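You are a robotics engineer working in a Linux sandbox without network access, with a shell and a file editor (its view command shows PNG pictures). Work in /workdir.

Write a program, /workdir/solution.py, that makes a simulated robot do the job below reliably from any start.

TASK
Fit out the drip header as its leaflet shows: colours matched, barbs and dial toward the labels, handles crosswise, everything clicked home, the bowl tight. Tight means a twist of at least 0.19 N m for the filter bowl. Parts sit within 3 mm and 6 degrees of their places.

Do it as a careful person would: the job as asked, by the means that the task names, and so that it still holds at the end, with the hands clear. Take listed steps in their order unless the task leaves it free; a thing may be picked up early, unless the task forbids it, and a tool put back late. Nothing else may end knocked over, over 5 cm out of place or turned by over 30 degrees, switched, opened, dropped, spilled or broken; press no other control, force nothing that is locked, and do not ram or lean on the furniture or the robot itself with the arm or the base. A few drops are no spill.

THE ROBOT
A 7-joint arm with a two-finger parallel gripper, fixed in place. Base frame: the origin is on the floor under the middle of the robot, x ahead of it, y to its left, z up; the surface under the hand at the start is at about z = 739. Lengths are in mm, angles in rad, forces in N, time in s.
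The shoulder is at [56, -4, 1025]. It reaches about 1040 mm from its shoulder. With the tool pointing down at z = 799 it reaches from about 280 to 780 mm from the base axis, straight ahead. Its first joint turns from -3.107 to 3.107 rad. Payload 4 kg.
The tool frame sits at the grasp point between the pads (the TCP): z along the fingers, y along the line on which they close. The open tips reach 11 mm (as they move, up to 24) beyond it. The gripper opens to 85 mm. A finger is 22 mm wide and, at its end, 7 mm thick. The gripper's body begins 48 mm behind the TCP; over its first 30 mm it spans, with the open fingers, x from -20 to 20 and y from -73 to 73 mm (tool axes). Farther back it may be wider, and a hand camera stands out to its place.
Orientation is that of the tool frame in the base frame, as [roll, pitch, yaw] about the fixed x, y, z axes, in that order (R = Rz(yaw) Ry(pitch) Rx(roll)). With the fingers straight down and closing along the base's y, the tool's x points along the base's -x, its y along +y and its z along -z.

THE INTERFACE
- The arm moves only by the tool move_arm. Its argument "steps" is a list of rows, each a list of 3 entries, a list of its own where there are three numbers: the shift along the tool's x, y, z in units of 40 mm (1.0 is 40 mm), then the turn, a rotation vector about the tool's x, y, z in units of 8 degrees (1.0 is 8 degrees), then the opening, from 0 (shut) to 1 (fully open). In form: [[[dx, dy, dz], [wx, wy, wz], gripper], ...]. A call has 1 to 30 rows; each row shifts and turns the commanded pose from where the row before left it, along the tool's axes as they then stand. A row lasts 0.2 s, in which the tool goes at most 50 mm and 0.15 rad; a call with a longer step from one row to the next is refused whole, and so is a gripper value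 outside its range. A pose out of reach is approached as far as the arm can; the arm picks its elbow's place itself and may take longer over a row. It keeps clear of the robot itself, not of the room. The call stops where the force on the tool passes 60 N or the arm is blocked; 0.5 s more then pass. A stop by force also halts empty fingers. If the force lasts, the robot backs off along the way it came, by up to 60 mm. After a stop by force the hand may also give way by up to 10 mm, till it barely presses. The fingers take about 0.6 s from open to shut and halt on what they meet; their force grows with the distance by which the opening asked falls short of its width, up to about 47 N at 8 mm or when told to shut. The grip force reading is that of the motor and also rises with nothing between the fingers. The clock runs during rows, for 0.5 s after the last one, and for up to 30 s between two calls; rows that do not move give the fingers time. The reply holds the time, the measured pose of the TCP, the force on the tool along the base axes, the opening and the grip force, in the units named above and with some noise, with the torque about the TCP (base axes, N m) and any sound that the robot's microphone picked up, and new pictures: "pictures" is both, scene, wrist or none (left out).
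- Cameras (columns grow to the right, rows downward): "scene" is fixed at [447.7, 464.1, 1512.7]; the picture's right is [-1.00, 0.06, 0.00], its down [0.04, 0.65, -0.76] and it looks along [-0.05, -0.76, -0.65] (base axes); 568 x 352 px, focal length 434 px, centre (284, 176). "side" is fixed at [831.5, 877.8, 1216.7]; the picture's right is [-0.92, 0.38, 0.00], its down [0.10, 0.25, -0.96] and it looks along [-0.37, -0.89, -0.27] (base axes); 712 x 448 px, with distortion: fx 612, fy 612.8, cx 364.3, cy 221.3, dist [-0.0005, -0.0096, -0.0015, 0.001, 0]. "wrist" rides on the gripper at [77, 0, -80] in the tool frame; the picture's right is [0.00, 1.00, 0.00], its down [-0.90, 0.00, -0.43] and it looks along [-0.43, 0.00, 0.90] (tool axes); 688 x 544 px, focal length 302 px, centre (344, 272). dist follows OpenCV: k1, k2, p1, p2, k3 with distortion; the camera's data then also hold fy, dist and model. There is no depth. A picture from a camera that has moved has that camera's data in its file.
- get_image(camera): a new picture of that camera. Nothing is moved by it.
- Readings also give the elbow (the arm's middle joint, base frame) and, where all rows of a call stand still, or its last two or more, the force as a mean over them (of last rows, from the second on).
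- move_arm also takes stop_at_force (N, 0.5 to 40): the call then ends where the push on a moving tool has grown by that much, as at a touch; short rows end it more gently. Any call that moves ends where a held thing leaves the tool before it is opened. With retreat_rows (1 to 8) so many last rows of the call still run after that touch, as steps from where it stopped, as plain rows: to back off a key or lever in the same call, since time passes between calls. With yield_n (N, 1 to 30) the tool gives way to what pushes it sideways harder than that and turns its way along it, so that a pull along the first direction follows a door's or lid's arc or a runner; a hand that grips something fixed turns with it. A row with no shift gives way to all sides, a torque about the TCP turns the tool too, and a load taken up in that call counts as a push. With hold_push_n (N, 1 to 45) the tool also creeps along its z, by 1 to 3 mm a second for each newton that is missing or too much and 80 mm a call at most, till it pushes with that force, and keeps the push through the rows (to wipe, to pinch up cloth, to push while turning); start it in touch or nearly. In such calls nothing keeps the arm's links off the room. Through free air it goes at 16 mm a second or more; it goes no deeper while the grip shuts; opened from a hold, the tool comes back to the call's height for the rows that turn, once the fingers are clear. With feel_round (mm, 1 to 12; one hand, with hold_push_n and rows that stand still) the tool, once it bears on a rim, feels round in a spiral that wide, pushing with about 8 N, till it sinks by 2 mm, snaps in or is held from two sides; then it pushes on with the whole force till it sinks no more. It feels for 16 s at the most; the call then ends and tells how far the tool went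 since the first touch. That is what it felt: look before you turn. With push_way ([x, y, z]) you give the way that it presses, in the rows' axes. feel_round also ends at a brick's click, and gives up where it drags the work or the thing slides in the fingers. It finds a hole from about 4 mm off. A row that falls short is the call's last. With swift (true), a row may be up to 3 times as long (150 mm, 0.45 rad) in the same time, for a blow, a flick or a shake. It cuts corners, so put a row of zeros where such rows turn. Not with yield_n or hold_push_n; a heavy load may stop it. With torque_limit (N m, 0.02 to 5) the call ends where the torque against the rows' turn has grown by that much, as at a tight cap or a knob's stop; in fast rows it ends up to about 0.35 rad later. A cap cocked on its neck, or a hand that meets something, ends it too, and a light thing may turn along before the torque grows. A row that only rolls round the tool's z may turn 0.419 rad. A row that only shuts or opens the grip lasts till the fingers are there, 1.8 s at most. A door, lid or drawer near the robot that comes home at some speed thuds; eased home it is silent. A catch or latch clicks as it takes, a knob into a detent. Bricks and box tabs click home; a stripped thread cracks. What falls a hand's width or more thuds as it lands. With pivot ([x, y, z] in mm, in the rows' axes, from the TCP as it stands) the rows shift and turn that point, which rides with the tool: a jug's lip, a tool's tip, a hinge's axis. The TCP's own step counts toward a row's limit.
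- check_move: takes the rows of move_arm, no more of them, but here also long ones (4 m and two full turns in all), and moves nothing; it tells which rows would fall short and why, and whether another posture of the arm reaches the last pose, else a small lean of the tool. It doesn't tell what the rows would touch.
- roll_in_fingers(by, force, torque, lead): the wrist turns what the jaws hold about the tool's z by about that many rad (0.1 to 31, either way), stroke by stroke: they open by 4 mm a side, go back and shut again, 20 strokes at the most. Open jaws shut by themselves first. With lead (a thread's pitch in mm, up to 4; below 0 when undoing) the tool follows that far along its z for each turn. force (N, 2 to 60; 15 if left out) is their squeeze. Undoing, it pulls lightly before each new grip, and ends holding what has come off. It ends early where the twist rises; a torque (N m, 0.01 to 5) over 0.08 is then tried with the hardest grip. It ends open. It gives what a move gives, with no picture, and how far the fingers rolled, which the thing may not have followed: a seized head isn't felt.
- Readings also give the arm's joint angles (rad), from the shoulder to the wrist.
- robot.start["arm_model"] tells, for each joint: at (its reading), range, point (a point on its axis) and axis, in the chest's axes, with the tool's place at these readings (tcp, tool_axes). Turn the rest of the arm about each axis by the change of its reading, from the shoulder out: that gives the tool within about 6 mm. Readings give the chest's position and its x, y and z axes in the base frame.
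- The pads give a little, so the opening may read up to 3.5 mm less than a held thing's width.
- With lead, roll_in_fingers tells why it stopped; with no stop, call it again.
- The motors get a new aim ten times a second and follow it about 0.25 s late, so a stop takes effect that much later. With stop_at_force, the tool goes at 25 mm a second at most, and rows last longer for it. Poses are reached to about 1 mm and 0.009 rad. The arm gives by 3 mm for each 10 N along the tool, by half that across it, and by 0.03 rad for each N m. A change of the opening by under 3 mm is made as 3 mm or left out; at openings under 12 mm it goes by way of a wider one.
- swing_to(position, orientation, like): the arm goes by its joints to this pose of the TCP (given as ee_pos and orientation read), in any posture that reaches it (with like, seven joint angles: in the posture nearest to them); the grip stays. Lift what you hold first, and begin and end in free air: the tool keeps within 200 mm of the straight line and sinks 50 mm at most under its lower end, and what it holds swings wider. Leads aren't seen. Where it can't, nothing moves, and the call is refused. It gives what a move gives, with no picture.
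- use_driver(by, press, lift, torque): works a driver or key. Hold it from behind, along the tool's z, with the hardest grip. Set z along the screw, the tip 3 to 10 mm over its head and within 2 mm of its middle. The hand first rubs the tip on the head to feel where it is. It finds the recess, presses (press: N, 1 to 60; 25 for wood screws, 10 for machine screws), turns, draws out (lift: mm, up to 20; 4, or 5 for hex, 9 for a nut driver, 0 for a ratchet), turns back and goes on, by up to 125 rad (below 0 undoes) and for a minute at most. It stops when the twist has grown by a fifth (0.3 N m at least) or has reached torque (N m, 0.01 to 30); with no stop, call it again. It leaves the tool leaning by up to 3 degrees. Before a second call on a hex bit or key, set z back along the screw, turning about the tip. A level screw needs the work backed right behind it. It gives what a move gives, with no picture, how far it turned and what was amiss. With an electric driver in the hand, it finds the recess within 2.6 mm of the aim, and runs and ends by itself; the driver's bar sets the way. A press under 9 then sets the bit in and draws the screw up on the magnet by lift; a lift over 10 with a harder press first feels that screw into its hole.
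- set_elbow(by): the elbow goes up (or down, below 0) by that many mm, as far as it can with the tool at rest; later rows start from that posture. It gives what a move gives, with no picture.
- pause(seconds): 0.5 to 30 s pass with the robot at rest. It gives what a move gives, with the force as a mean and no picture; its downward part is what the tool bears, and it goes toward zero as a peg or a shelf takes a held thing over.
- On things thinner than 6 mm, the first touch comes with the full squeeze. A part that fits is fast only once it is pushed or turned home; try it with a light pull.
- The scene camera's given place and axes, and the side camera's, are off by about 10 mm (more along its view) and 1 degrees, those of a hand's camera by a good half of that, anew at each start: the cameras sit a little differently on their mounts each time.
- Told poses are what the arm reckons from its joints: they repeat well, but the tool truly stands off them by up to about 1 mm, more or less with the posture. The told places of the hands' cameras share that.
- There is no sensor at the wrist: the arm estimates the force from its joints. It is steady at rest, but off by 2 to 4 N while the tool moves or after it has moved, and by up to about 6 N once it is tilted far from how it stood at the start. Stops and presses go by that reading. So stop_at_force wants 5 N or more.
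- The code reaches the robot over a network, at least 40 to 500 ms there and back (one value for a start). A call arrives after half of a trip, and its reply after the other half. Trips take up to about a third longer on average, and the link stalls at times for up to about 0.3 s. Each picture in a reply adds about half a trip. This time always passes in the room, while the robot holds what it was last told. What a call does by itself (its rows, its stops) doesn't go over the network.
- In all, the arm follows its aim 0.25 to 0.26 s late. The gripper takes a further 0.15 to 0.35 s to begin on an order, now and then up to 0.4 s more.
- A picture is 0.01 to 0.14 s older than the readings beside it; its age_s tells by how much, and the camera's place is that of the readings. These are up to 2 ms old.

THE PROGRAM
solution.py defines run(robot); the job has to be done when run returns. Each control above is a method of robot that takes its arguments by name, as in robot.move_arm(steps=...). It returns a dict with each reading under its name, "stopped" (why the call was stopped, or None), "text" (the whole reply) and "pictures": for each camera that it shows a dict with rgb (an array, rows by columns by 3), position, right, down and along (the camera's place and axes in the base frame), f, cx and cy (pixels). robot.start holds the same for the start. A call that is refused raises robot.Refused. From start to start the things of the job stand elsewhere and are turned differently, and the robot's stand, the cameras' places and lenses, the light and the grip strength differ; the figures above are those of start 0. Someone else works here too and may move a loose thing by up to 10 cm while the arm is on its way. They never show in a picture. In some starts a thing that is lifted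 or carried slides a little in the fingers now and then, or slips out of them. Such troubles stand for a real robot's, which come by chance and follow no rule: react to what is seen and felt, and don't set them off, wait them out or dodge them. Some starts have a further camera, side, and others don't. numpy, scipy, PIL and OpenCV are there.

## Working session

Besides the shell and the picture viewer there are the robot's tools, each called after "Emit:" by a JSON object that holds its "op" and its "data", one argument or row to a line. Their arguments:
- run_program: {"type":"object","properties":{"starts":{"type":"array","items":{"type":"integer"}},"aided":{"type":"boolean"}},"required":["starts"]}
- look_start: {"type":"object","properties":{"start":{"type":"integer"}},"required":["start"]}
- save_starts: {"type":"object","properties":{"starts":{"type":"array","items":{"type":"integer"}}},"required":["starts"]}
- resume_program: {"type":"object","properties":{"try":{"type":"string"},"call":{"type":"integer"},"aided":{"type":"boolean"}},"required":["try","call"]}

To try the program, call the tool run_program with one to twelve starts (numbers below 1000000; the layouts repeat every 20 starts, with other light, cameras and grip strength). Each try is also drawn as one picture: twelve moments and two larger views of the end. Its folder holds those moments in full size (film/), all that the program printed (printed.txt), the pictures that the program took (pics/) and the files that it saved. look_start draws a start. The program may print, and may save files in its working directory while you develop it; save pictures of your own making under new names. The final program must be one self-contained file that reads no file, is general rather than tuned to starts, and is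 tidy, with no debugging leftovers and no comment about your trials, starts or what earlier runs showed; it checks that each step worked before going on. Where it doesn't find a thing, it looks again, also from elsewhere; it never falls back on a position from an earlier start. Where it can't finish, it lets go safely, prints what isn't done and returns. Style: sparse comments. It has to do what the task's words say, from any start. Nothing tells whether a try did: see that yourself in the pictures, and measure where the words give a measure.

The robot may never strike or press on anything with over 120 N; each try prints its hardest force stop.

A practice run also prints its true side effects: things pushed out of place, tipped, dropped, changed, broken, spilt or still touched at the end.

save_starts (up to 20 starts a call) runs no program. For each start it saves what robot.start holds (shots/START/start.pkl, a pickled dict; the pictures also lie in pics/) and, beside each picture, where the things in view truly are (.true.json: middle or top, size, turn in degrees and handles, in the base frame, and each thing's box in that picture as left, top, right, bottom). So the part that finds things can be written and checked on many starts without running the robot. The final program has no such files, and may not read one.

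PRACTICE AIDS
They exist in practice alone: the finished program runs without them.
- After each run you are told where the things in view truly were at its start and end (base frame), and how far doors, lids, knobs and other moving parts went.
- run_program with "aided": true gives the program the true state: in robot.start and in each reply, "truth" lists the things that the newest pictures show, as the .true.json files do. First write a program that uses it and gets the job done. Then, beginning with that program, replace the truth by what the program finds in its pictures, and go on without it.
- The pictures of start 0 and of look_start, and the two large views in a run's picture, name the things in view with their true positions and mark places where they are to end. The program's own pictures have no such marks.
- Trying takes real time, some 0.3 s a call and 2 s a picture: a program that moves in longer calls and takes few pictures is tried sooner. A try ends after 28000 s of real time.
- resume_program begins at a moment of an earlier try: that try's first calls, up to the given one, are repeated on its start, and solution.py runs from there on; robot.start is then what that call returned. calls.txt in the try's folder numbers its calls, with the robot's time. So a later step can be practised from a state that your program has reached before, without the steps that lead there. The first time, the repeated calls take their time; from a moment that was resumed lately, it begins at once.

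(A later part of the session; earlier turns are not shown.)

```bash
cd /workdir; cat src/00_base.py src/10_arm.py src/12_move.py src/15_solid.py src/16_hand.py
```

```text
"""Fits out the drip header: cartridges, taps, handles, gauge, spine, disc pack and bowl, in the leaflet's order.

Lengths are in mm and angles in rad. A pose is a 4x4 matrix in the base frame unless it says otherwise.
"""
import collections
import contextlib
import functools
import itertools

import cv2
import numpy as np
from scipy.linalg import block_diag
from scipy.spatial import ConvexHull
from scipy.spatial.distance import cdist
from scipy.spatial.transform import Rotation

EX, EY, EZ = np.eye(3)
DEG = np.pi / 180
TABLE = 739.0


class Trouble(Exception):
    """A step did not work."""


def unit(v):
    v = np.asarray(v, float)
    return v / np.maximum(np.linalg.norm(v, axis=-1, keepdims=True), 1e-9)


def rot(vector):
    return cv2.Rodrigues(np.asarray(vector, float))[0]


def rotvec(R):
    return cv2.Rodrigues(np.ascontiguousarray(R))[0][:, 0]


def pose(R=None, t=(0, 0, 0)):
    T = np.eye(4)
    T[:3, 3] = t
    if R is not None:
        T[:3, :3] = R
    return T


def inv(T):
    return pose(T[:3, :3].T, -T[:3, :3].T @ T[:3, 3])


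def apply(T, points):
    return np.asarray(points, float) @ T[:3, :3].T + T[:3, 3]


def shifted(T, by):
    return pose(T[:3, :3], T[:3, 3] + by)


def turn(angle, axis=EZ):
    return pose(rot(angle * np.asarray(axis, float)))


def nudge(six):
    return pose(rot(six[3:]), six[:3])


def between(A, B, share):
    return pose(rot(share * rotvec(B[:3, :3] @ A[:3, :3].T)) @ A[:3, :3], A[:3, 3] + share * (B[:3, 3] - A[:3, 3]))


def wrap(angle, period=2 * np.pi):
    return (angle + period / 2) % period - period / 2


def heading(v):
    return float(np.arctan2(v[1], v[0]))


def level(angle):
    return np.array([np.cos(angle), np.sin(angle), 0.0])


def angle_between(a, b):
    return float(np.arccos(np.clip(unit(a) @ unit(b), -1, 1)))


def frame(z, y, t=(0, 0, 0)):
    """The pose with this z axis whose y axis lies nearest to the one given."""
    z = unit(z)
    x = unit(np.cross(y, z))
    return pose(np.column_stack([x, np.cross(z, x), z]), t)


class Kinematics:
    """The arm's joints: where a posture puts the tool, and the postures that reach a tool pose."""
    UPPER, FORE, HAND = 420.8, 314.3, 309.5
    SWIVELS = np.linspace(-0.9, 0.9, 7)

    def __init__(self, start):
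        model = start['arm_model']
        chest = pose(np.array(start['chest axes']).T, start['chest position'])
        self.rest = np.array(model['at'])
        self.range = np.array(model['range'])
        self.points = apply(chest, model['point'])
        self.axes = unit(np.array(model['axis']) @ chest[:3, :3].T)
        self.tool = chest @ pose(np.array(model['tool_axes']).T, model['tcp'])
        self.shoulder = np.array([*self.points[0, :2], self.points[1, 2]])

    def chain(self, q):
        """The tool's pose and its Jacobian, in metres and rad."""
        T, points, axes = np.eye(4), [], []
        for point, axis, change in zip(self.points, self.axes, q - self.rest):
            points.append(apply(T, point))
            axes.append(T[:3, :3] @ axis)
            R = rot(axis * change)
            T = T @ pose(R, point - R @ point)
        T = T @ self.tool
        return T, np.hstack([np.cross(axes, T[:3, 3] - points) / 1000, axes]).T

    def forward(self, q):
        return self.chain(q)[0]

    def track(self, q, goal):
        """The posture that a straight move from this one ends in, or None where it can't be made."""
        for _ in range(40):
            T, J = self.chain(q)
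            error = np.concatenate([(goal[:3, 3] - T[:3, 3]) / 1000, rotvec(goal[:3, :3] @ T[:3, :3].T)])
            if np.abs(error).max() < 3e-4:
                return q if q[3] > 0.14 else None
            step = J.T @ np.linalg.solve(J @ J.T + 1e-6 * np.eye(6), error)
            q = q + step * min(1, 0.15 / np.abs(step).max())
            if (q < self.range[:, 0]).any() or (q > self.range[:, 1]).any():
                return None
        return None

    def postures(self, poses):
        """For each pose, rough joint angles at each swivel of the elbow and either way of the wrist, and their strain."""
        line = poses[:, None, :3, 3] - self.HAND * poses[:, None, :3, 2] - self.shoulder
        reach = np.linalg.norm(line, axis=-1, keepdims=True)
        along, span = line / reach, reach.clip(120, self.UPPER + self.FORE - 0.1)
        up = unit(EZ - along * along[..., 2:])
        a = (self.UPPER ** 2 - self.FORE ** 2 + span ** 2) / (2 * span)
        out = np.cos(self.SWIVELS)[:, None] * up + np.sin(self.SWIVELS)[:, None] * np.cross(along, up)
        upper = (a * along + np.sqrt(self.UPPER ** 2 - a ** 2) * out) / self.UPPER
        ahead = np.where((upper * along)[..., :2].sum(-1) < 0, -1, 1)
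        q1, q2 = np.arctan2(ahead * upper[..., 1], ahead * upper[..., 0]), ahead * np.arccos(upper[..., 2].clip(-1, 1))
        R = self._zy(q1, q2)
        fore = np.einsum('...ji,...j->...i', R, unit(line - self.UPPER * upper))
        q3, q4 = -np.arctan2(fore[..., 1], fore[..., 0]), np.arccos(fore[..., 2].clip(-1, 1))
        M = (R @ self._zy(-q3, q4)).swapaxes(-1, -2) @ (poses[:, None, :3, :3] * [-1, -1, 1])
        q5, q7 = -np.arctan2(M[..., 1, 2], M[..., 0, 2]), -np.arctan2(M[..., 2, 1], -M[..., 2, 0])
        q6 = np.arccos(M[..., 2, 2].clip(-1, 1))
        q = np.concatenate([np.stack([q1, q2, q3, q4, q5, q6, q7], -1),
                            np.stack([q1, q2, q3, q4, wrap(q5 + np.pi), -q6, wrap(q7 + np.pi)], -1)], 1)
        margin = np.minimum(q - self.range[:, 0], self.range[:, 1] - q).min(-1)
        reach, singular = reach[..., 0], np.exp(-(q[..., 5] / 0.3) ** 2) * np.sin(q[..., 4]) ** 2
        strain = (0.5 * np.tile(self.SWIVELS, 2) ** 2 + 0.05 * (q[..., 4] ** 2 + q[..., 2] ** 2) + 0.02 * q[..., 6] ** 2
                  + 12 * np.maximum(0.35 - margin, 0) ** 2 + np.maximum(reach - 710, 0) / 15 + 2 * singular)
        return q, np.where((margin > 0.04) & (reach < self.UPPER + self.FORE - 2), strain, np.inf)

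    def easiest(self, *poses):
        """The least strained posture for the first pose from which straight moves reach the others, or None."""
        q, strain = self.postures(np.array(poses))
        worst = strain.max(0)
        for k in np.argsort(worst)[:np.isfinite(worst).sum()]:
            joints = self.track(q[0, k], poses[0])
            if joints is not None and all(self.track(joints, T) is not None for T in poses[1:]):
                return joints
        return None

    @staticmethod
    def _zy(a, b):
        ca, sa, cb, sb = np.cos(a), np.sin(a), np.cos(b), np.sin(b)
        return np.stack([ca * cb, -sa, ca * sb, sa * cb, ca, sa * sb, -sb, 0 * a, cb], -1).reshape(*a.shape, 3, 3)


class Arm:
    """Sends moves to the robot and keeps its newest readings."""

    def __init__(self, robot):
        self.robot, self.model = robot, Kinematics(robot.start)
        self.opening, self.clicked = 1.0, False
        self.note(robot.start)

    def note(self, reply):
        self.tool = pose(Rotation.from_euler('xyz', reply['orientation']).as_matrix(), reply['ee_pos'])
        self.joints, self.gap = np.array(reply['joint angles']), reply['finger_gap']
        self.force, self.torque = np.array(reply['wrist_force']), np.array(reply['ft_torque'])
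        self.stopped, self.text = reply.get('stopped'), reply.get('text', '')
        self.clicked |= any(line.startswith('heard') and ('snap' in line or 'click' in line) for line in self.text.splitlines())

    def call(self, name, **arguments):
        try:
            self.note(getattr(self.robot, name)(**arguments))
        except self.robot.Refused as refusal:
            raise Trouble(f'the robot refused a move: {refusal}') from refusal

    def follow(self, poses, **options):
        """Goes through these poses, one row each; False if the move was cut short."""
        steps = [inv(a) @ b for a, b in zip([self.tool, *poses], poses)]
        if max(np.linalg.norm(rotvec(T[:3, :3])) for T in steps) > 0.145:
            return self.follow([T for a, b in zip([self.tool, *poses], poses) for T in (between(a, b, 0.5), b)], **options)
        rows = [[(T[:3, 3] / 40).tolist(), (rotvec(T[:3, :3]) / (8 * DEG)).tolist(), self.opening] for T in steps]
        for first in range(0, len(rows), 30):
            self.call('move_arm', steps=rows[first:first + 30], pictures='none', **options)
            if self.stopped:
                return False
        return True

    def line(self, goal, stride=25.0, **options):
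        step = inv(self.tool) @ goal
        count = int(max(np.linalg.norm(step[:3, 3]) / stride, np.linalg.norm(rotvec(step[:3, :3])) / 0.1)) + 1
        return self.follow([between(self.tool, goal, (k + 1) / count) for k in range(count)], **options)

    def rise(self, height, stride=25.0):
        return self.line(shifted(self.tool, height * EZ), stride)

    def settle(self, goal, within=0.5):
        """Takes up what the joints' friction left of a move."""
        for _ in range(3):
            error = inv(self.tool) @ goal
            if np.linalg.norm(error[:3, 3]) < within and np.linalg.norm(rotvec(error[:3, :3])) < 0.012:
                break
            self.line(goal)

    def rest(self, rows=1, **options):
        return self.follow([self.tool] * rows, **options)

    def set_gap(self, gap):
        self.opening = float(np.clip(gap / 85, 0, 1))
        self.rest()

    def swing(self, joints):
        T = self.model.forward(joints)
        self.call('swing_to', position=T[:3, 3].tolist(), like=joints.tolist(),
                  orientation=Rotation.from_matrix(T[:3, :3]).as_euler('xyz').tolist())
        return not self.stopped


class Solid:
    """A convex piece of one colour, kept as its corners and its face planes."""

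    def __init__(self, corners, colour, planes=None):
        self.corners, self.colour = np.asarray(corners, float), colour
        self.planes = np.unique(ConvexHull(self.corners).equations.round(5), axis=0) if planes is None else planes
        self.middle = (self.corners.max(0) + self.corners.min(0)) / 2
        self.radius = np.linalg.norm(self.corners - self.middle, axis=1).max()

    def at(self, T):
        return Solid(apply(T, self.corners), self.colour, self.planes @ inv(T))

    def distance(self, points):
        """Never more than the true distance; below zero inside."""
        return (points @ self.planes[:, :3].T + self.planes[:, 3]).max(-1)

    def may_hide(self, points, origin):
        return (np.vstack([points, origin]) @ self.planes[:, :3].T + self.planes[:, 3]).min(0).max() < -2

    def crossing(self, origin, points):
        """Where rays from the origin enter, in units of the way to each point; infinite for a miss."""
        slope = (points - origin) @ self.planes[:, :3].T
        height = self.planes[:, :3] @ origin + self.planes[:, 3]
        t = -height / np.where(np.abs(slope) < 1e-9, 1e-9, slope)
        enter, leave = np.where(slope < 0, t, 0).max(1), np.where(slope >= 0, t, np.inf).min(1)
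        return np.where(enter < leave, enter, np.inf)


def box(x, y, z, colour):
    return Solid(list(itertools.product(x, y, z)), colour)


def lathe(profile, colour, sides=24, phase=0.0):
    """The solid swept by (radius, height) pairs round the z axis."""
    angles = phase + np.arange(sides) * 2 * np.pi / sides
    return Solid([(r * np.cos(a), r * np.sin(a), z) for r, z in profile for a in angles], colour)


def rod(radius, low, high, colour, sides=24, phase=0.0):
    return lathe([(radius, low), (radius, high)], colour, sides, phase)


def placed(solids, T):
    return [solid.at(T) for solid in solids]


def middle_of(solids):
    return max(solids, key=lambda solid: solid.radius).middle


BODY = np.array([(0, y, -66, 20) for y in (-22, 0, 22)] + [(0, y, -88, 30) for y in (-16, 16)]
                + [(0, 0, z, 41) for z in (-112, -140, -170)] + [(0, 0, z, 50) for z in (-205, -245, -285, -310)]
                + [(80, y, -95, 23) for y in (-10, 10)] + [(55, 0, -110, 20), (-42, 0, -92, 19), (-42, 0, -108, 19)]
                + [(x, y, -148, 20) for x in (45, 63) for y in (-30, 0, 30)], float)
PALM = box((-32, 32), (-38, 38), (-90, -58), 'black')


def fingertip(gap):
    """How far the tips reach beyond the TCP."""
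    return np.sqrt(56.7 ** 2 - (gap / 2 - 5.5) ** 2) - 32


def finger_shapes(gap):
    """The side view (y, z) of a finger and of its links, each with its half width."""
    y, z = gap / 2, fingertip(gap)
    pad = [(y, z), (y + 7, z), (y + 13, z - 6), (y + 13, z - 38), (y, z - 38)]
    links = [(y + 1, z - 43), (y + 13, z - 38), (y + 31, z - 44), (63 + gap / 10, -56 - gap / 4), (7, -77)]
    return (np.array(pad), 11), (np.array(links), 19)


@functools.cache
def finger_solids(gap):
    return [Solid([(x, side * y, z) for x in (-half, half) for y, z in shape], 'black')
            for shape, half in finger_shapes(gap) for side in (-1, 1)]


@functools.cache
def hand_balls(gap):
    """Balls (x, y, z, radius) that cover the hand; the fingers are covered by bare points."""
    points = []
    for shape, half in finger_shapes(gap):
        for a, b in zip(shape, np.roll(shape, -1, 0)):
            edge = np.linspace(a, b, int(np.linalg.norm(b - a) / (0.65 * half)) + 1, endpoint=False)
            points += [(x, side * y, z, 0) for y, z in edge for x in np.linspace(-half, half, 4) for side in (-1, 1)]
    return np.vstack([points, BODY])


def balls_round(solids):
    return np.array([(*corner, 0) for solid in solids for corner in solid.corners[::1 + len(solid.corners) // 32]]
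                    + [(*solid.middle, -solid.distance(solid.middle)) for solid in solids])


def clearance(T, balls, solids, enough=30.0):
    """The least distance from balls that ride on this pose to any of the solids."""
    centres, least = apply(T, balls[:, :3]), enough
    if not solids:
        return least
    middles, radii = np.array([s.middle for s in solids]), np.array([s.radius for s in solids])
    near = cdist(middles, centres) - balls[:, 3] - radii[:, None]
    for k in np.flatnonzero(near.min(1) < enough):
        close = near[k] < least
        if close.any():
            least = min(least, (solids[k].distance(centres[close]) - balls[close, 3]).min())
    return least
```

```bash
cd /workdir; cat src/20_view.py src/25_fit.py src/30_header.py
```

```text
MOUNT = pose(np.array([[0, -0.9021, -0.4314], [1, 0, 0], [0, -0.4314, 0.9021]]), (77.0, 0.0, -79.7))
COLOURS = ('red', 'green', 'yellow', 'blue')
# Weights on white-balanced RGB that are high on a material and low on what lies round it.
CONTRAST = {'red': (1, -0.5, -0.5), 'green': (-1, 1.5, -0.5), 'yellow': (0.3, 0.7, -1), 'blue': (-0.5, -0.5, 1),
            'orange': (1.2, -0.4, -0.8), 'wood': (2, -0.5, -1.5), 'black': (-0.45, -0.33, -0.2),
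            'white': (0.2, 0.33, 0.45), 'pale': (0.2, 0.33, 0.45), 'grey': (-2.6, -0.3, 2.6)}
# Materials that can't be told apart where they meet. Pale is white that may lie in shade.
KIN = collections.defaultdict(tuple, {a: pair for pair in (('black', 'grey'), ('white', 'pale'), ('wood', 'orange')) for a in pair})


def alike(a, b):
    return a == b or a in KIN[b]


def fill(canvas, pixels, value):
    if len(pixels):
        cv2.fillConvexPoly(canvas, cv2.convexHull(np.rint(pixels.clip(-20000, 20000) * 8).astype(np.int32)), value, shift=3)


class View:
    """One picture of the hand camera, white-balanced on the table top."""

    def __init__(self, picture, gap, eye, scene=None):
        told = pose(np.column_stack([picture['right'], picture['down'], picture['along']]), picture['position'])
        self.tool = told @ inv(MOUNT)
        self.gap, self.f, self.centre = gap, picture['f'], np.array([picture['cx'], picture['cy']]) - 0.5
        self.raw = picture['rgb']
        self.size = np.array(self.raw.shape[1::-1])
        self.set_eye(eye)
        self.balance(scene)

    def set_eye(self, eye):
        self.eye = eye
        self.camera = self.tool @ eye
        self.origin = self.camera[:3, 3]
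        self.fingers = placed([*finger_solids(round(self.gap)), PALM], self.tool)
        self.hand = self.paint(self.fingers, 3)

    def balance(self, scene):
        """Divides the picture by a smooth one of the bare table."""
        logs = np.log(cv2.resize(self.raw, None, fx=1 / 8, fy=1 / 8, interpolation=cv2.INTER_AREA) + 0.5)
        v, u = np.meshgrid(*(np.linspace(-1, 1, n) for n in logs.shape[:2]), indexing='ij')
        terms = np.stack([1 + 0 * u, u, v, u * u, u * v, v * v], -1)
        pixels = (np.stack([u, v], -1) + 1) / 2 * (self.size - 8) + 4
        free = ~self.read(self.hand, pixels)
        if scene:
            bare = scene.on_table(self.on_level(pixels, TABLE)) & ~self.read(self.paint(scene.solids(), 4), pixels)
            free &= bare | ((free & bare).sum() < 30)
        base = np.log(scene.white) if scene and scene.white is not None else np.median(logs[free & (scene is not None or v < 0.3)], 0)
        weights = np.zeros((6, 3))
        for tint, light in ((0.06, 0.6), (0.045, 0.5), (0.03, 0.4), (0.025, 0.3)):
            off = logs - base - terms @ weights
            plain = free & (np.abs(off - off.mean(-1, keepdims=True)).max(-1) < tint) & (np.abs(off.mean(-1)) < light)
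            A = terms[plain]
            weights = np.linalg.solve(A.T @ A + np.diag([3, 15, 15, 40, 40, 40]), A.T @ (logs[plain] - base))
        field = np.exp(base + terms @ weights).astype(np.float32)
        self.white, self.masks = np.median(field[free], 0), {}
        self.image = cv2.GaussianBlur(self.raw / cv2.resize(field, tuple(self.size)), (0, 0), 0.6)

    def project(self, points, camera=None):
        camera = self.camera if camera is None else camera
        local = (np.asarray(points, float) - camera[:3, 3]) @ camera[:3, :3]
        return local[..., :2] / np.maximum(local[..., 2:], 5.0) * self.f + self.centre

    def on_level(self, pixels, z):
        flat = (np.asarray(pixels, float) - self.centre) / self.f
        rays = flat @ self.camera[:3, :2].T + self.camera[:3, 2]
        return self.origin + rays * ((z - self.origin[2]) / np.minimum(rays[..., 2:], -0.02))

    def inside(self, pixels, border=3):
        return ((pixels >= border) & (pixels < self.size - 1 - border)).all(-1)

    def read(self, image, pixels):
        at = np.clip(np.rint(pixels), 0, self.size - 1).astype(int)
        return image[at[..., 1], at[..., 0]]

    def cast(self, solid):
        """Pixels whose hull is the picture of a solid, also of one that reaches behind the camera."""
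        corners, depth = solid.corners, (solid.corners - self.origin) @ self.camera[:3, 2] - 15
        ahead = depth > 0
        if not ahead.all():
            share = (depth[ahead, None] / (depth[ahead, None] - depth[~ahead]))[..., None]
            corners = np.vstack([corners[ahead], *(corners[ahead, None] * (1 - share) + corners[~ahead] * share)])
        return self.project(corners)

    def paint(self, solids, grow=0):
        """The pixels that these solids cover."""
        canvas = np.zeros(self.raw.shape[:2], np.uint8)
        for solid in solids:
            fill(canvas, self.cast(solid), 1)
        return cv2.dilate(canvas, np.ones((2 * grow + 1,) * 2)) > 0

    def mask(self, colour, loose=False):
        """Where a material plainly shows; if loose, where it may lie in glare or shade."""
        if not self.masks:
            hue, sat, value = cv2.split(cv2.cvtColor(cv2.GaussianBlur(self.image, (0, 0), 0.6), cv2.COLOR_RGB2HSV))
            vivid, cold = sat * value > 0.09, (hue > 185) & (hue < 260)
            red, green, yellow = (hue > 340) | (hue < 10), (hue > 105) & (hue < 175), (hue > 37) & (hue < 62)
            brown = (hue >= 10) & (hue <= 37)
            grey = cold & (sat > 0.06) & (sat <= 0.47) & (value < 1.3)
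            black = (sat <= 0.47) & ((cold & (sat > 0.06) & (value < 0.85)) | (value < 0.27))
            white = (sat < 0.3) & ((cold & (sat > 0.045) & (value > 0.95)) | ((value > 1.3) & (cold | (sat < 0.06))))
            dull = grey | black | ((sat < 0.12) & (value < 0.7))
            masks = {'red': (red & (sat > 0.42) & vivid, red & (sat > 0.2)),
                     'green': (green & (sat > 0.25) & (sat * value > 0.06), (hue > 90) & (hue < 190) & (sat > 0.1)),
                     'yellow': (yellow & (sat > 0.46) & vivid, (hue > 30) & (hue < 66) & (sat > 0.27)),
                     'blue': (cold & (sat > 0.47) & vivid, cold & (sat > 0.25)),
                     'orange': ((hue > 5) & (hue < 32) & (sat > 0.6) & vivid, (red | brown) & (sat > 0.3)),
                     'wood': (brown & (sat > 0.2) & (sat * value < 0.5), (red | (hue < 25)) & (sat > 0.07)),
                     'grey': (grey, dull), 'black': (black, dull),
                     'white': (white, (sat < 0.12) & cold), 'pale': (white, (sat < 0.22) | grey)}
            self.masks = {name: sure.view(np.uint8) + (sure | maybe | (value < 0.4)) for name, (sure, maybe) in masks.items()}
        return self.masks[colour] > 1 - loose

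    def blobs(self, mask, least):
        """The pixels of each connected patch of at least this many."""
        count, labels, stats, _ = cv2.connectedComponentsWithStats(mask.astype(np.uint8), connectivity=8)
        found = []
        for k in np.flatnonzero(stats[1:count, 4] >= least) + 1:
            x, y, w, h = stats[k, :4]
            found.append(np.argwhere(labels[y:y + h, x:x + w] == k)[:, ::-1] + [x, y])
        return found

    def edges(self, pixels, normals, colour, reach):
        """Where the colour ends along each outward normal, and how sharply."""
        steps = np.arange(-reach - 2, reach + 2.1, 0.5)
        along = normals[:, ::-1] * [1, -1]
        spots = (pixels[:, None] + normals[:, None] * steps[:, None]).astype(np.float32)
        profile = sum(cv2.remap(self.image, spots + (k * along[:, None]).astype(np.float32), None, cv2.INTER_LINEAR,
                                borderMode=cv2.BORDER_REPLICATE) for k in (-1.2, 0, 1.2)) @ CONTRAST[colour] / 3
        drop = (profile[:, :-6] + profile[:, 1:-5] + profile[:, 2:-4]
                - profile[:, 4:-2] - profile[:, 5:-1] - profile[:, 6:]) / 3
        steps = steps[3:-3]
        peak = np.zeros_like(drop, bool)
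        peak[:, 1:-1] = (drop[:, 1:-1] >= drop[:, :-2]) & (drop[:, 1:-1] > drop[:, 2:])
        best = np.argmax(np.where(peak, drop * np.exp(-0.7 * (steps / reach) ** 2), -1), 1).clip(1, len(steps) - 2)
        rows = np.arange(len(best))
        before, top, after = (drop[rows, best + k] for k in (-1, 0, 1))
        fine = 0.25 * (after - before) / np.maximum(2 * top - before - after, 1e-6)
        return pixels + normals * (steps[best] + fine.clip(-0.5, 0.5))[:, None], np.where(peak[rows, best], top, 0)


def solve(residuals, x, doubt, scale):
    """A robust Gauss-Newton step for unknowns whose prior about zero has this covariance; returns the new one too."""
    probe, prior = np.minimum(np.sqrt(np.diag(doubt)), 1.0) * 1e-3, np.linalg.inv(doubt)
    r, trust = residuals(x)
    J = np.column_stack([(residuals(x + step)[0] - r) / h for step, h in zip(np.diag(probe), probe)])
    change = np.zeros_like(x)
    for _ in range(4):
        weight = trust / (1 + ((r + J @ change) / scale) ** 2) ** 2
        H = J.T @ (J * weight[:, None]) + prior
        change = -np.linalg.solve(H, J.T @ (weight * r) + prior @ x)
    return x + change, np.linalg.inv(H)


def spread(*deviations):
    return np.diag(np.square(deviations))


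def outline(view, solids, others=(), spacing=3.0):
    """Points on the visible outline of some solids, with their outward normals in the picture and their colours."""
    points, normals, owners = [], [], []
    for k, solid in enumerate(solids):
        flat = view.project(solid.corners)
        ring = cv2.convexHull(flat.astype(np.float32), returnPoints=False)[:, 0]
        sides = flat[np.roll(ring, -1)] - flat[ring]
        lengths = np.maximum(np.linalg.norm(sides, axis=1), 1e-6)
        ends = np.cumsum(lengths)
        count = int(np.clip(ends[-1] / spacing, 10, 70))
        way = (np.arange(count) + 0.5) * ends[-1] / count
        side = np.searchsorted(ends, way)
        a, b = solid.corners[ring[side]], solid.corners[np.roll(ring, -1)[side]]
        share = 1 - (ends[side] - way) / lengths[side]
        share = share / np.linalg.norm(b - view.origin, axis=1) / (
            share / np.linalg.norm(b - view.origin, axis=1) + (1 - share) / np.linalg.norm(a - view.origin, axis=1))
        points.append(a + (b - a) * share[:, None])
        normals.append(sides[side, ::-1] * [1, -1] / lengths[side, None])
        owners.append(np.full(count, k))
    points, normals, owners = np.vstack(points), np.vstack(normals), np.concatenate(owners)
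    colours = np.array([solid.colour for solid in solids])[owners]
    depth = (points - view.origin) @ view.camera[:3, 2]
    beyond = points + normals @ view.camera[:3, :2].T * (2.5 * depth / view.f)[:, None]
    seen = view.inside(view.project(points), 5) & (depth > 30)
    own = np.ones(len(points), bool)
    for k, solid in enumerate(solids):
        hit = np.where(owners == k, np.inf, solid.crossing(view.origin, beyond))
        plain = np.isin(colours, (solid.colour, *KIN[solid.colour], 'black', 'grey'))
        own &= ~((hit < 1 - 1 / depth) | (np.isfinite(hit) & plain))
        own &= (owners == k) | (solid.crossing(view.origin, points) > 1 - 1 / depth)
    rays = unit(points - view.origin)
    for solid in others:
        to_solid = solid.middle - view.origin
        if (np.linalg.norm(np.cross(rays, to_solid), axis=1) < solid.radius + 5).any():
            hit = np.minimum(solid.crossing(view.origin, beyond), solid.crossing(view.origin, points))
            seen &= ~((hit < 1) | (np.isfinite(hit) & np.isin(colours, (solid.colour, *KIN[solid.colour]))))
    keep = own & seen
    return points[keep], normals[keep], colours[keep], keep.sum() / max(own.sum(), 1)


def find_outline(view, points, normals, colours, reach):
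    pixels = view.project(points)
    found, strength = pixels.copy(), np.zeros(len(pixels))
    for colour in set(colours):
        mine = colours == colour
        found[mine], strength[mine] = view.edges(pixels[mine], normals[mine], colour, reach)
    return found, np.clip(strength / 0.12 - 0.3, 0, 1)


def refine(sights, solids, T, doubt, reaches=(5, 3, 2)):
    """Moves solids from this pose onto their outline in each (view, other solids).

    The doubt is the covariance of a shift and a turn about their middle, in the base axes; the new one is returned.
    """
    pivot = pose(t=apply(T, middle_of(solids)))
    base, x = inv(pivot) @ T, np.zeros(7)
    prior = block_diag(doubt, 0.5 ** 2)  # the last unknown is the blur's share in the outline, in pixels
    for reach in reaches:
        now, data = pivot @ nudge(x[:6]), []
        for view, others in sights:
            points, normals, colours, _ = outline(view, placed(solids, now @ base), others)
            if len(points):
                data.append((view, apply(inv(now), points), normals, *find_outline(view, points, normals, colours, reach)))
        if not data:
            break

        def residuals(x):
            moved = pivot @ nudge(x[:6])
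            gaps = [((view.project(apply(moved, local)) - found) * normals).sum(1) + x[6]
                    for view, local, normals, found, _ in data]
            return np.concatenate(gaps), np.concatenate([trust for *_, trust in data]) * min(1.0, 3 / reach)

        x, doubt = solve(residuals, x, prior, max(0.5 * reach, 1.0))
    return pivot @ nudge(x[:6]) @ base, doubt[:6, :6]


def agreement(view, solids, others=()):
    """How well the picture shows these solids (0 to 1), and the share of their outline that is in sight."""
    points, normals, colours, share = outline(view, solids, others, 2.0)
    if len(points) < 6:
        return 0.0, 0.0
    pixels = view.project(points)
    found, trust = find_outline(view, points, normals, colours, 3)
    slack = np.clip(0.8 * view.f / np.linalg.norm(points - view.origin, axis=1), 1.3, 2.2)
    sharp = trust * np.exp(-0.5 * (np.linalg.norm(found - pixels, axis=1) / slack) ** 2)
    filled = np.zeros(len(points))
    for colour in set(colours):
        mine = colours == colour
        filled[mine] = np.max([view.read(view.mask(colour, loose=True), pixels[mine] - k * normals[mine]) for k in (2, 3.5)], 0)
    return float(np.mean(sharp * (0.25 + 0.75 * filled))), share


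def right_way_round(view, thing, T, others):
    """Whether the thing is dark where it should be, from -1 to 1; 0 where that can't be seen."""
    if not thing.shading:
        return 0.0
    levels = []
    for points, normals in (thing.shading.dark, thing.shading.light):
        points = apply(T, points)
        seen = ((unit(view.origin - points) * (normals @ T[:3, :3].T)).sum(1) > 0.4) & view.inside(view.project(points))
        for solid in others:
            if seen.any() and np.linalg.norm(np.cross(unit(points[0] - view.origin), solid.middle - view.origin)) < solid.radius + 60:
                seen &= solid.crossing(view.origin, points) > 1
        if seen.mean() < 0.12:
            return 0.0
        levels.append(np.percentile(view.read(view.image, view.project(points[seen])).mean(1), thing.shading.percentile))
    return np.tanh((np.log((levels[1] + 0.01) / (levels[0] + 0.01)) - thing.shading.ratio) / 0.12)


# The header's frame lies on the table under the filter head: x along the pipe to the outlets, y away from the labels.
BOARD_TOP = 15.0
GAUGE_X = 68.0
OUTLET_X = (132.0, 196.0, 260.0, 324.0)
LABELS = [(x, -60.0, 28.0, 13.0) for x in OUTLET_X] + [(0.0, -60.0, 28.0, 10.0)]
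ALONG_PIPE = pose(t=(0, 0, 35)) @ turn(np.pi / 2, EY)
HEADER = [box((-63, 362), (-76.5, 41.5), (0, BOARD_TOP), 'wood'),
          rod(18.5, -63, -42, 'blue', 12).at(ALONG_PIPE), rod(18.5, -42, 362, 'black', 12).at(ALONG_PIPE),
          rod(26, BOARD_TOP, 59, 'black', 16), rod(22, 59, 70, 'black', 16),
          rod(11, 50, 71, 'yellow', 12).at(pose(t=(GAUGE_X, 0, 0)))]
HEADER += [rod(radius, 40, top, 'black', 12).at(pose(t=(x, 0, 0))) for x in OUTLET_X for radius, top in ((18, 59), (12, 73))]
HEADER += [box((x - 5, x + 5), (-22, 22), (BOARD_TOP, 46), 'grey') for x in (42, 164, 292)]


def label_points(label, inset, count=5):
    x, y, half_x, half_y = label
    grid = np.array(list(itertools.product(np.linspace(-1, 1, count), (-1, 0, 1))))
    return np.column_stack([grid * [half_x - inset, half_y - inset] + [x, y], np.full(len(grid), BOARD_TOP)])


def spot_header(view):
    """A rough pose of the header and the colours of its labels, or None."""
    patches = []
    for colour in COLOURS:
        closed = cv2.morphologyEx(view.mask(colour).astype(np.uint8), cv2.MORPH_CLOSE, np.ones((3, 3)))
        for pixels in view.blobs(closed, 60):
            flat = view.on_level(pixels, TABLE + BOARD_TOP)
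            if 35 < max(cv2.minAreaRect(flat[:, :2].astype(np.float32))[1]) < 75:
                patches.append(flat.mean(0))
    inner = np.array([label_points(label, 3) for label in LABELS])
    wood = label_points((150, -35, 180, 6), 0, 15)
    best = (0.0, None, None)
    for a, b in itertools.permutations(patches, 2):
        span = np.linalg.norm(b - a)
        for i, j in itertools.combinations(range(4), 2):
            if abs(span / (OUTLET_X[j] - OUTLET_X[i]) - 1) > 0.12:
                continue
            T = turn(heading(b - a))
            T[:3, 3] = (a + b) / 2 - apply(T, [(OUTLET_X[i] + OUTLET_X[j]) / 2, LABELS[0][1], BOARD_TOP])
            pixels = view.project(apply(T, inner))
            shares = np.array([view.read(view.mask(c), pixels[:4]).mean(1) for c in COLOURS])
            order = [COLOURS[k] for k in shares.argmax(0)]
            score = shares.max(0).sum() + view.read(view.mask('wood'), view.project(apply(T, wood))).mean()
            score += view.read(view.mask('white'), pixels[4]).mean()
            if len(set(order)) == 4 and shares.max(0).min() > 0.2 and score > best[0]:
                best = (score, T, order)
    return best[1:] if best[0] > 2.8 else None


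def header_marks(colours):
    """Edges that tell where the header is: (points, tangents, colour), with the colour on the tangent's left."""
    marks = []
    for (x, y, half_x, half_y), colour in zip(LABELS, [*colours, 'white']):
        corners = np.array([(x + i * half_x, y + j * half_y, BOARD_TOP) for i, j in ((-1, -1), (1, -1), (1, 1), (-1, 1))])
        sides = np.roll(corners, -1, 0) - corners
        shares = np.linspace(0.15, 0.85, 6)[:, None, None]
        marks.append(((corners + shares * sides).reshape(-1, 3), np.tile(unit(sides), (6, 1)), colour))
    ring = np.array([level(a) for a in np.arange(20) * np.pi / 10])
    for x, z, radius in [(x, 73, 7.3) for x in OUTLET_X] + [(0, 70, 7.8), (GAUGE_X, 71, 5.3)]:
        marks.append((ring * radius + [x, 0, z], np.cross(EZ, ring), 'black'))
    return marks


def find_marks(view, header, marks, reach):
    rows = []
    for spots, tangents, colour in marks:
        pixels = view.project(apply(header, spots))
        normals = unit(view.project(apply(header, spots + tangents)) - pixels)[:, ::-1] * [-1, 1]
        found, strength = view.edges(pixels, normals, colour, reach)
        seen = view.inside(pixels) & ~view.read(view.hand, pixels) & (colour != 'black' or reach < 5)
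        rows.append((spots, found, normals, seen * (strength > 0.08) * 2.0))
    return [np.concatenate(column) for column in zip(*rows)]


def fit_marks(views, edges, header, scale):
    """The header's pose and the camera's place on the hand that explain these edges, and the share that they do."""
    def unpack(x):
        return shifted(header, (TABLE - header[2, 3]) * EZ) @ nudge([*x[:3], 0, 0, x[3]]), MOUNT @ nudge(x[4:])

    def residuals(x):
        where, eye = unpack(x)
        gaps = [((view.project(apply(where, spots), view.tool @ eye) - found) * normals).sum(1)
                for view, (spots, found, normals, _) in zip(views, edges)]
        return np.concatenate(gaps), np.concatenate([trust for *_, trust in edges])

    x = np.zeros(10)
    for wide in (30, 5, scale):
        x, _ = solve(residuals, x, spread(20, 20, 0.2, 0.05, 6, 6, 12, 0.015, 0.015, 0.015), wide)
    gaps, trust = residuals(x)
    where, eye = unpack(x)
    for view in views:
        view.set_eye(eye)
    return where, eye, np.mean(np.abs(gaps[trust > 0]) < 1)


def calibrate(views, colours):
    """The header's pose, the camera's true place on the hand, and how well they fit; None without enough views."""
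    marks, used, edges = header_marks(colours), [], []
    for view in views:
        spotted = spot_header(view)
        if spotted and spotted[1] == colours:
            header = spotted[0]
            for reach in (8, 5, 3):
                found = find_marks(view, header, marks, reach)
                header, _, share = fit_marks([view], [found], header, reach / 3)
            if share > 0.7:
                used.append(view)
                edges.append(found)
    if len(used) < 3:
        return None
    header = fit_marks(used, edges, header, 1.0)[0]
    return fit_marks(used, [find_marks(view, header, marks, 2.5) for view in used], header, 0.7)
```

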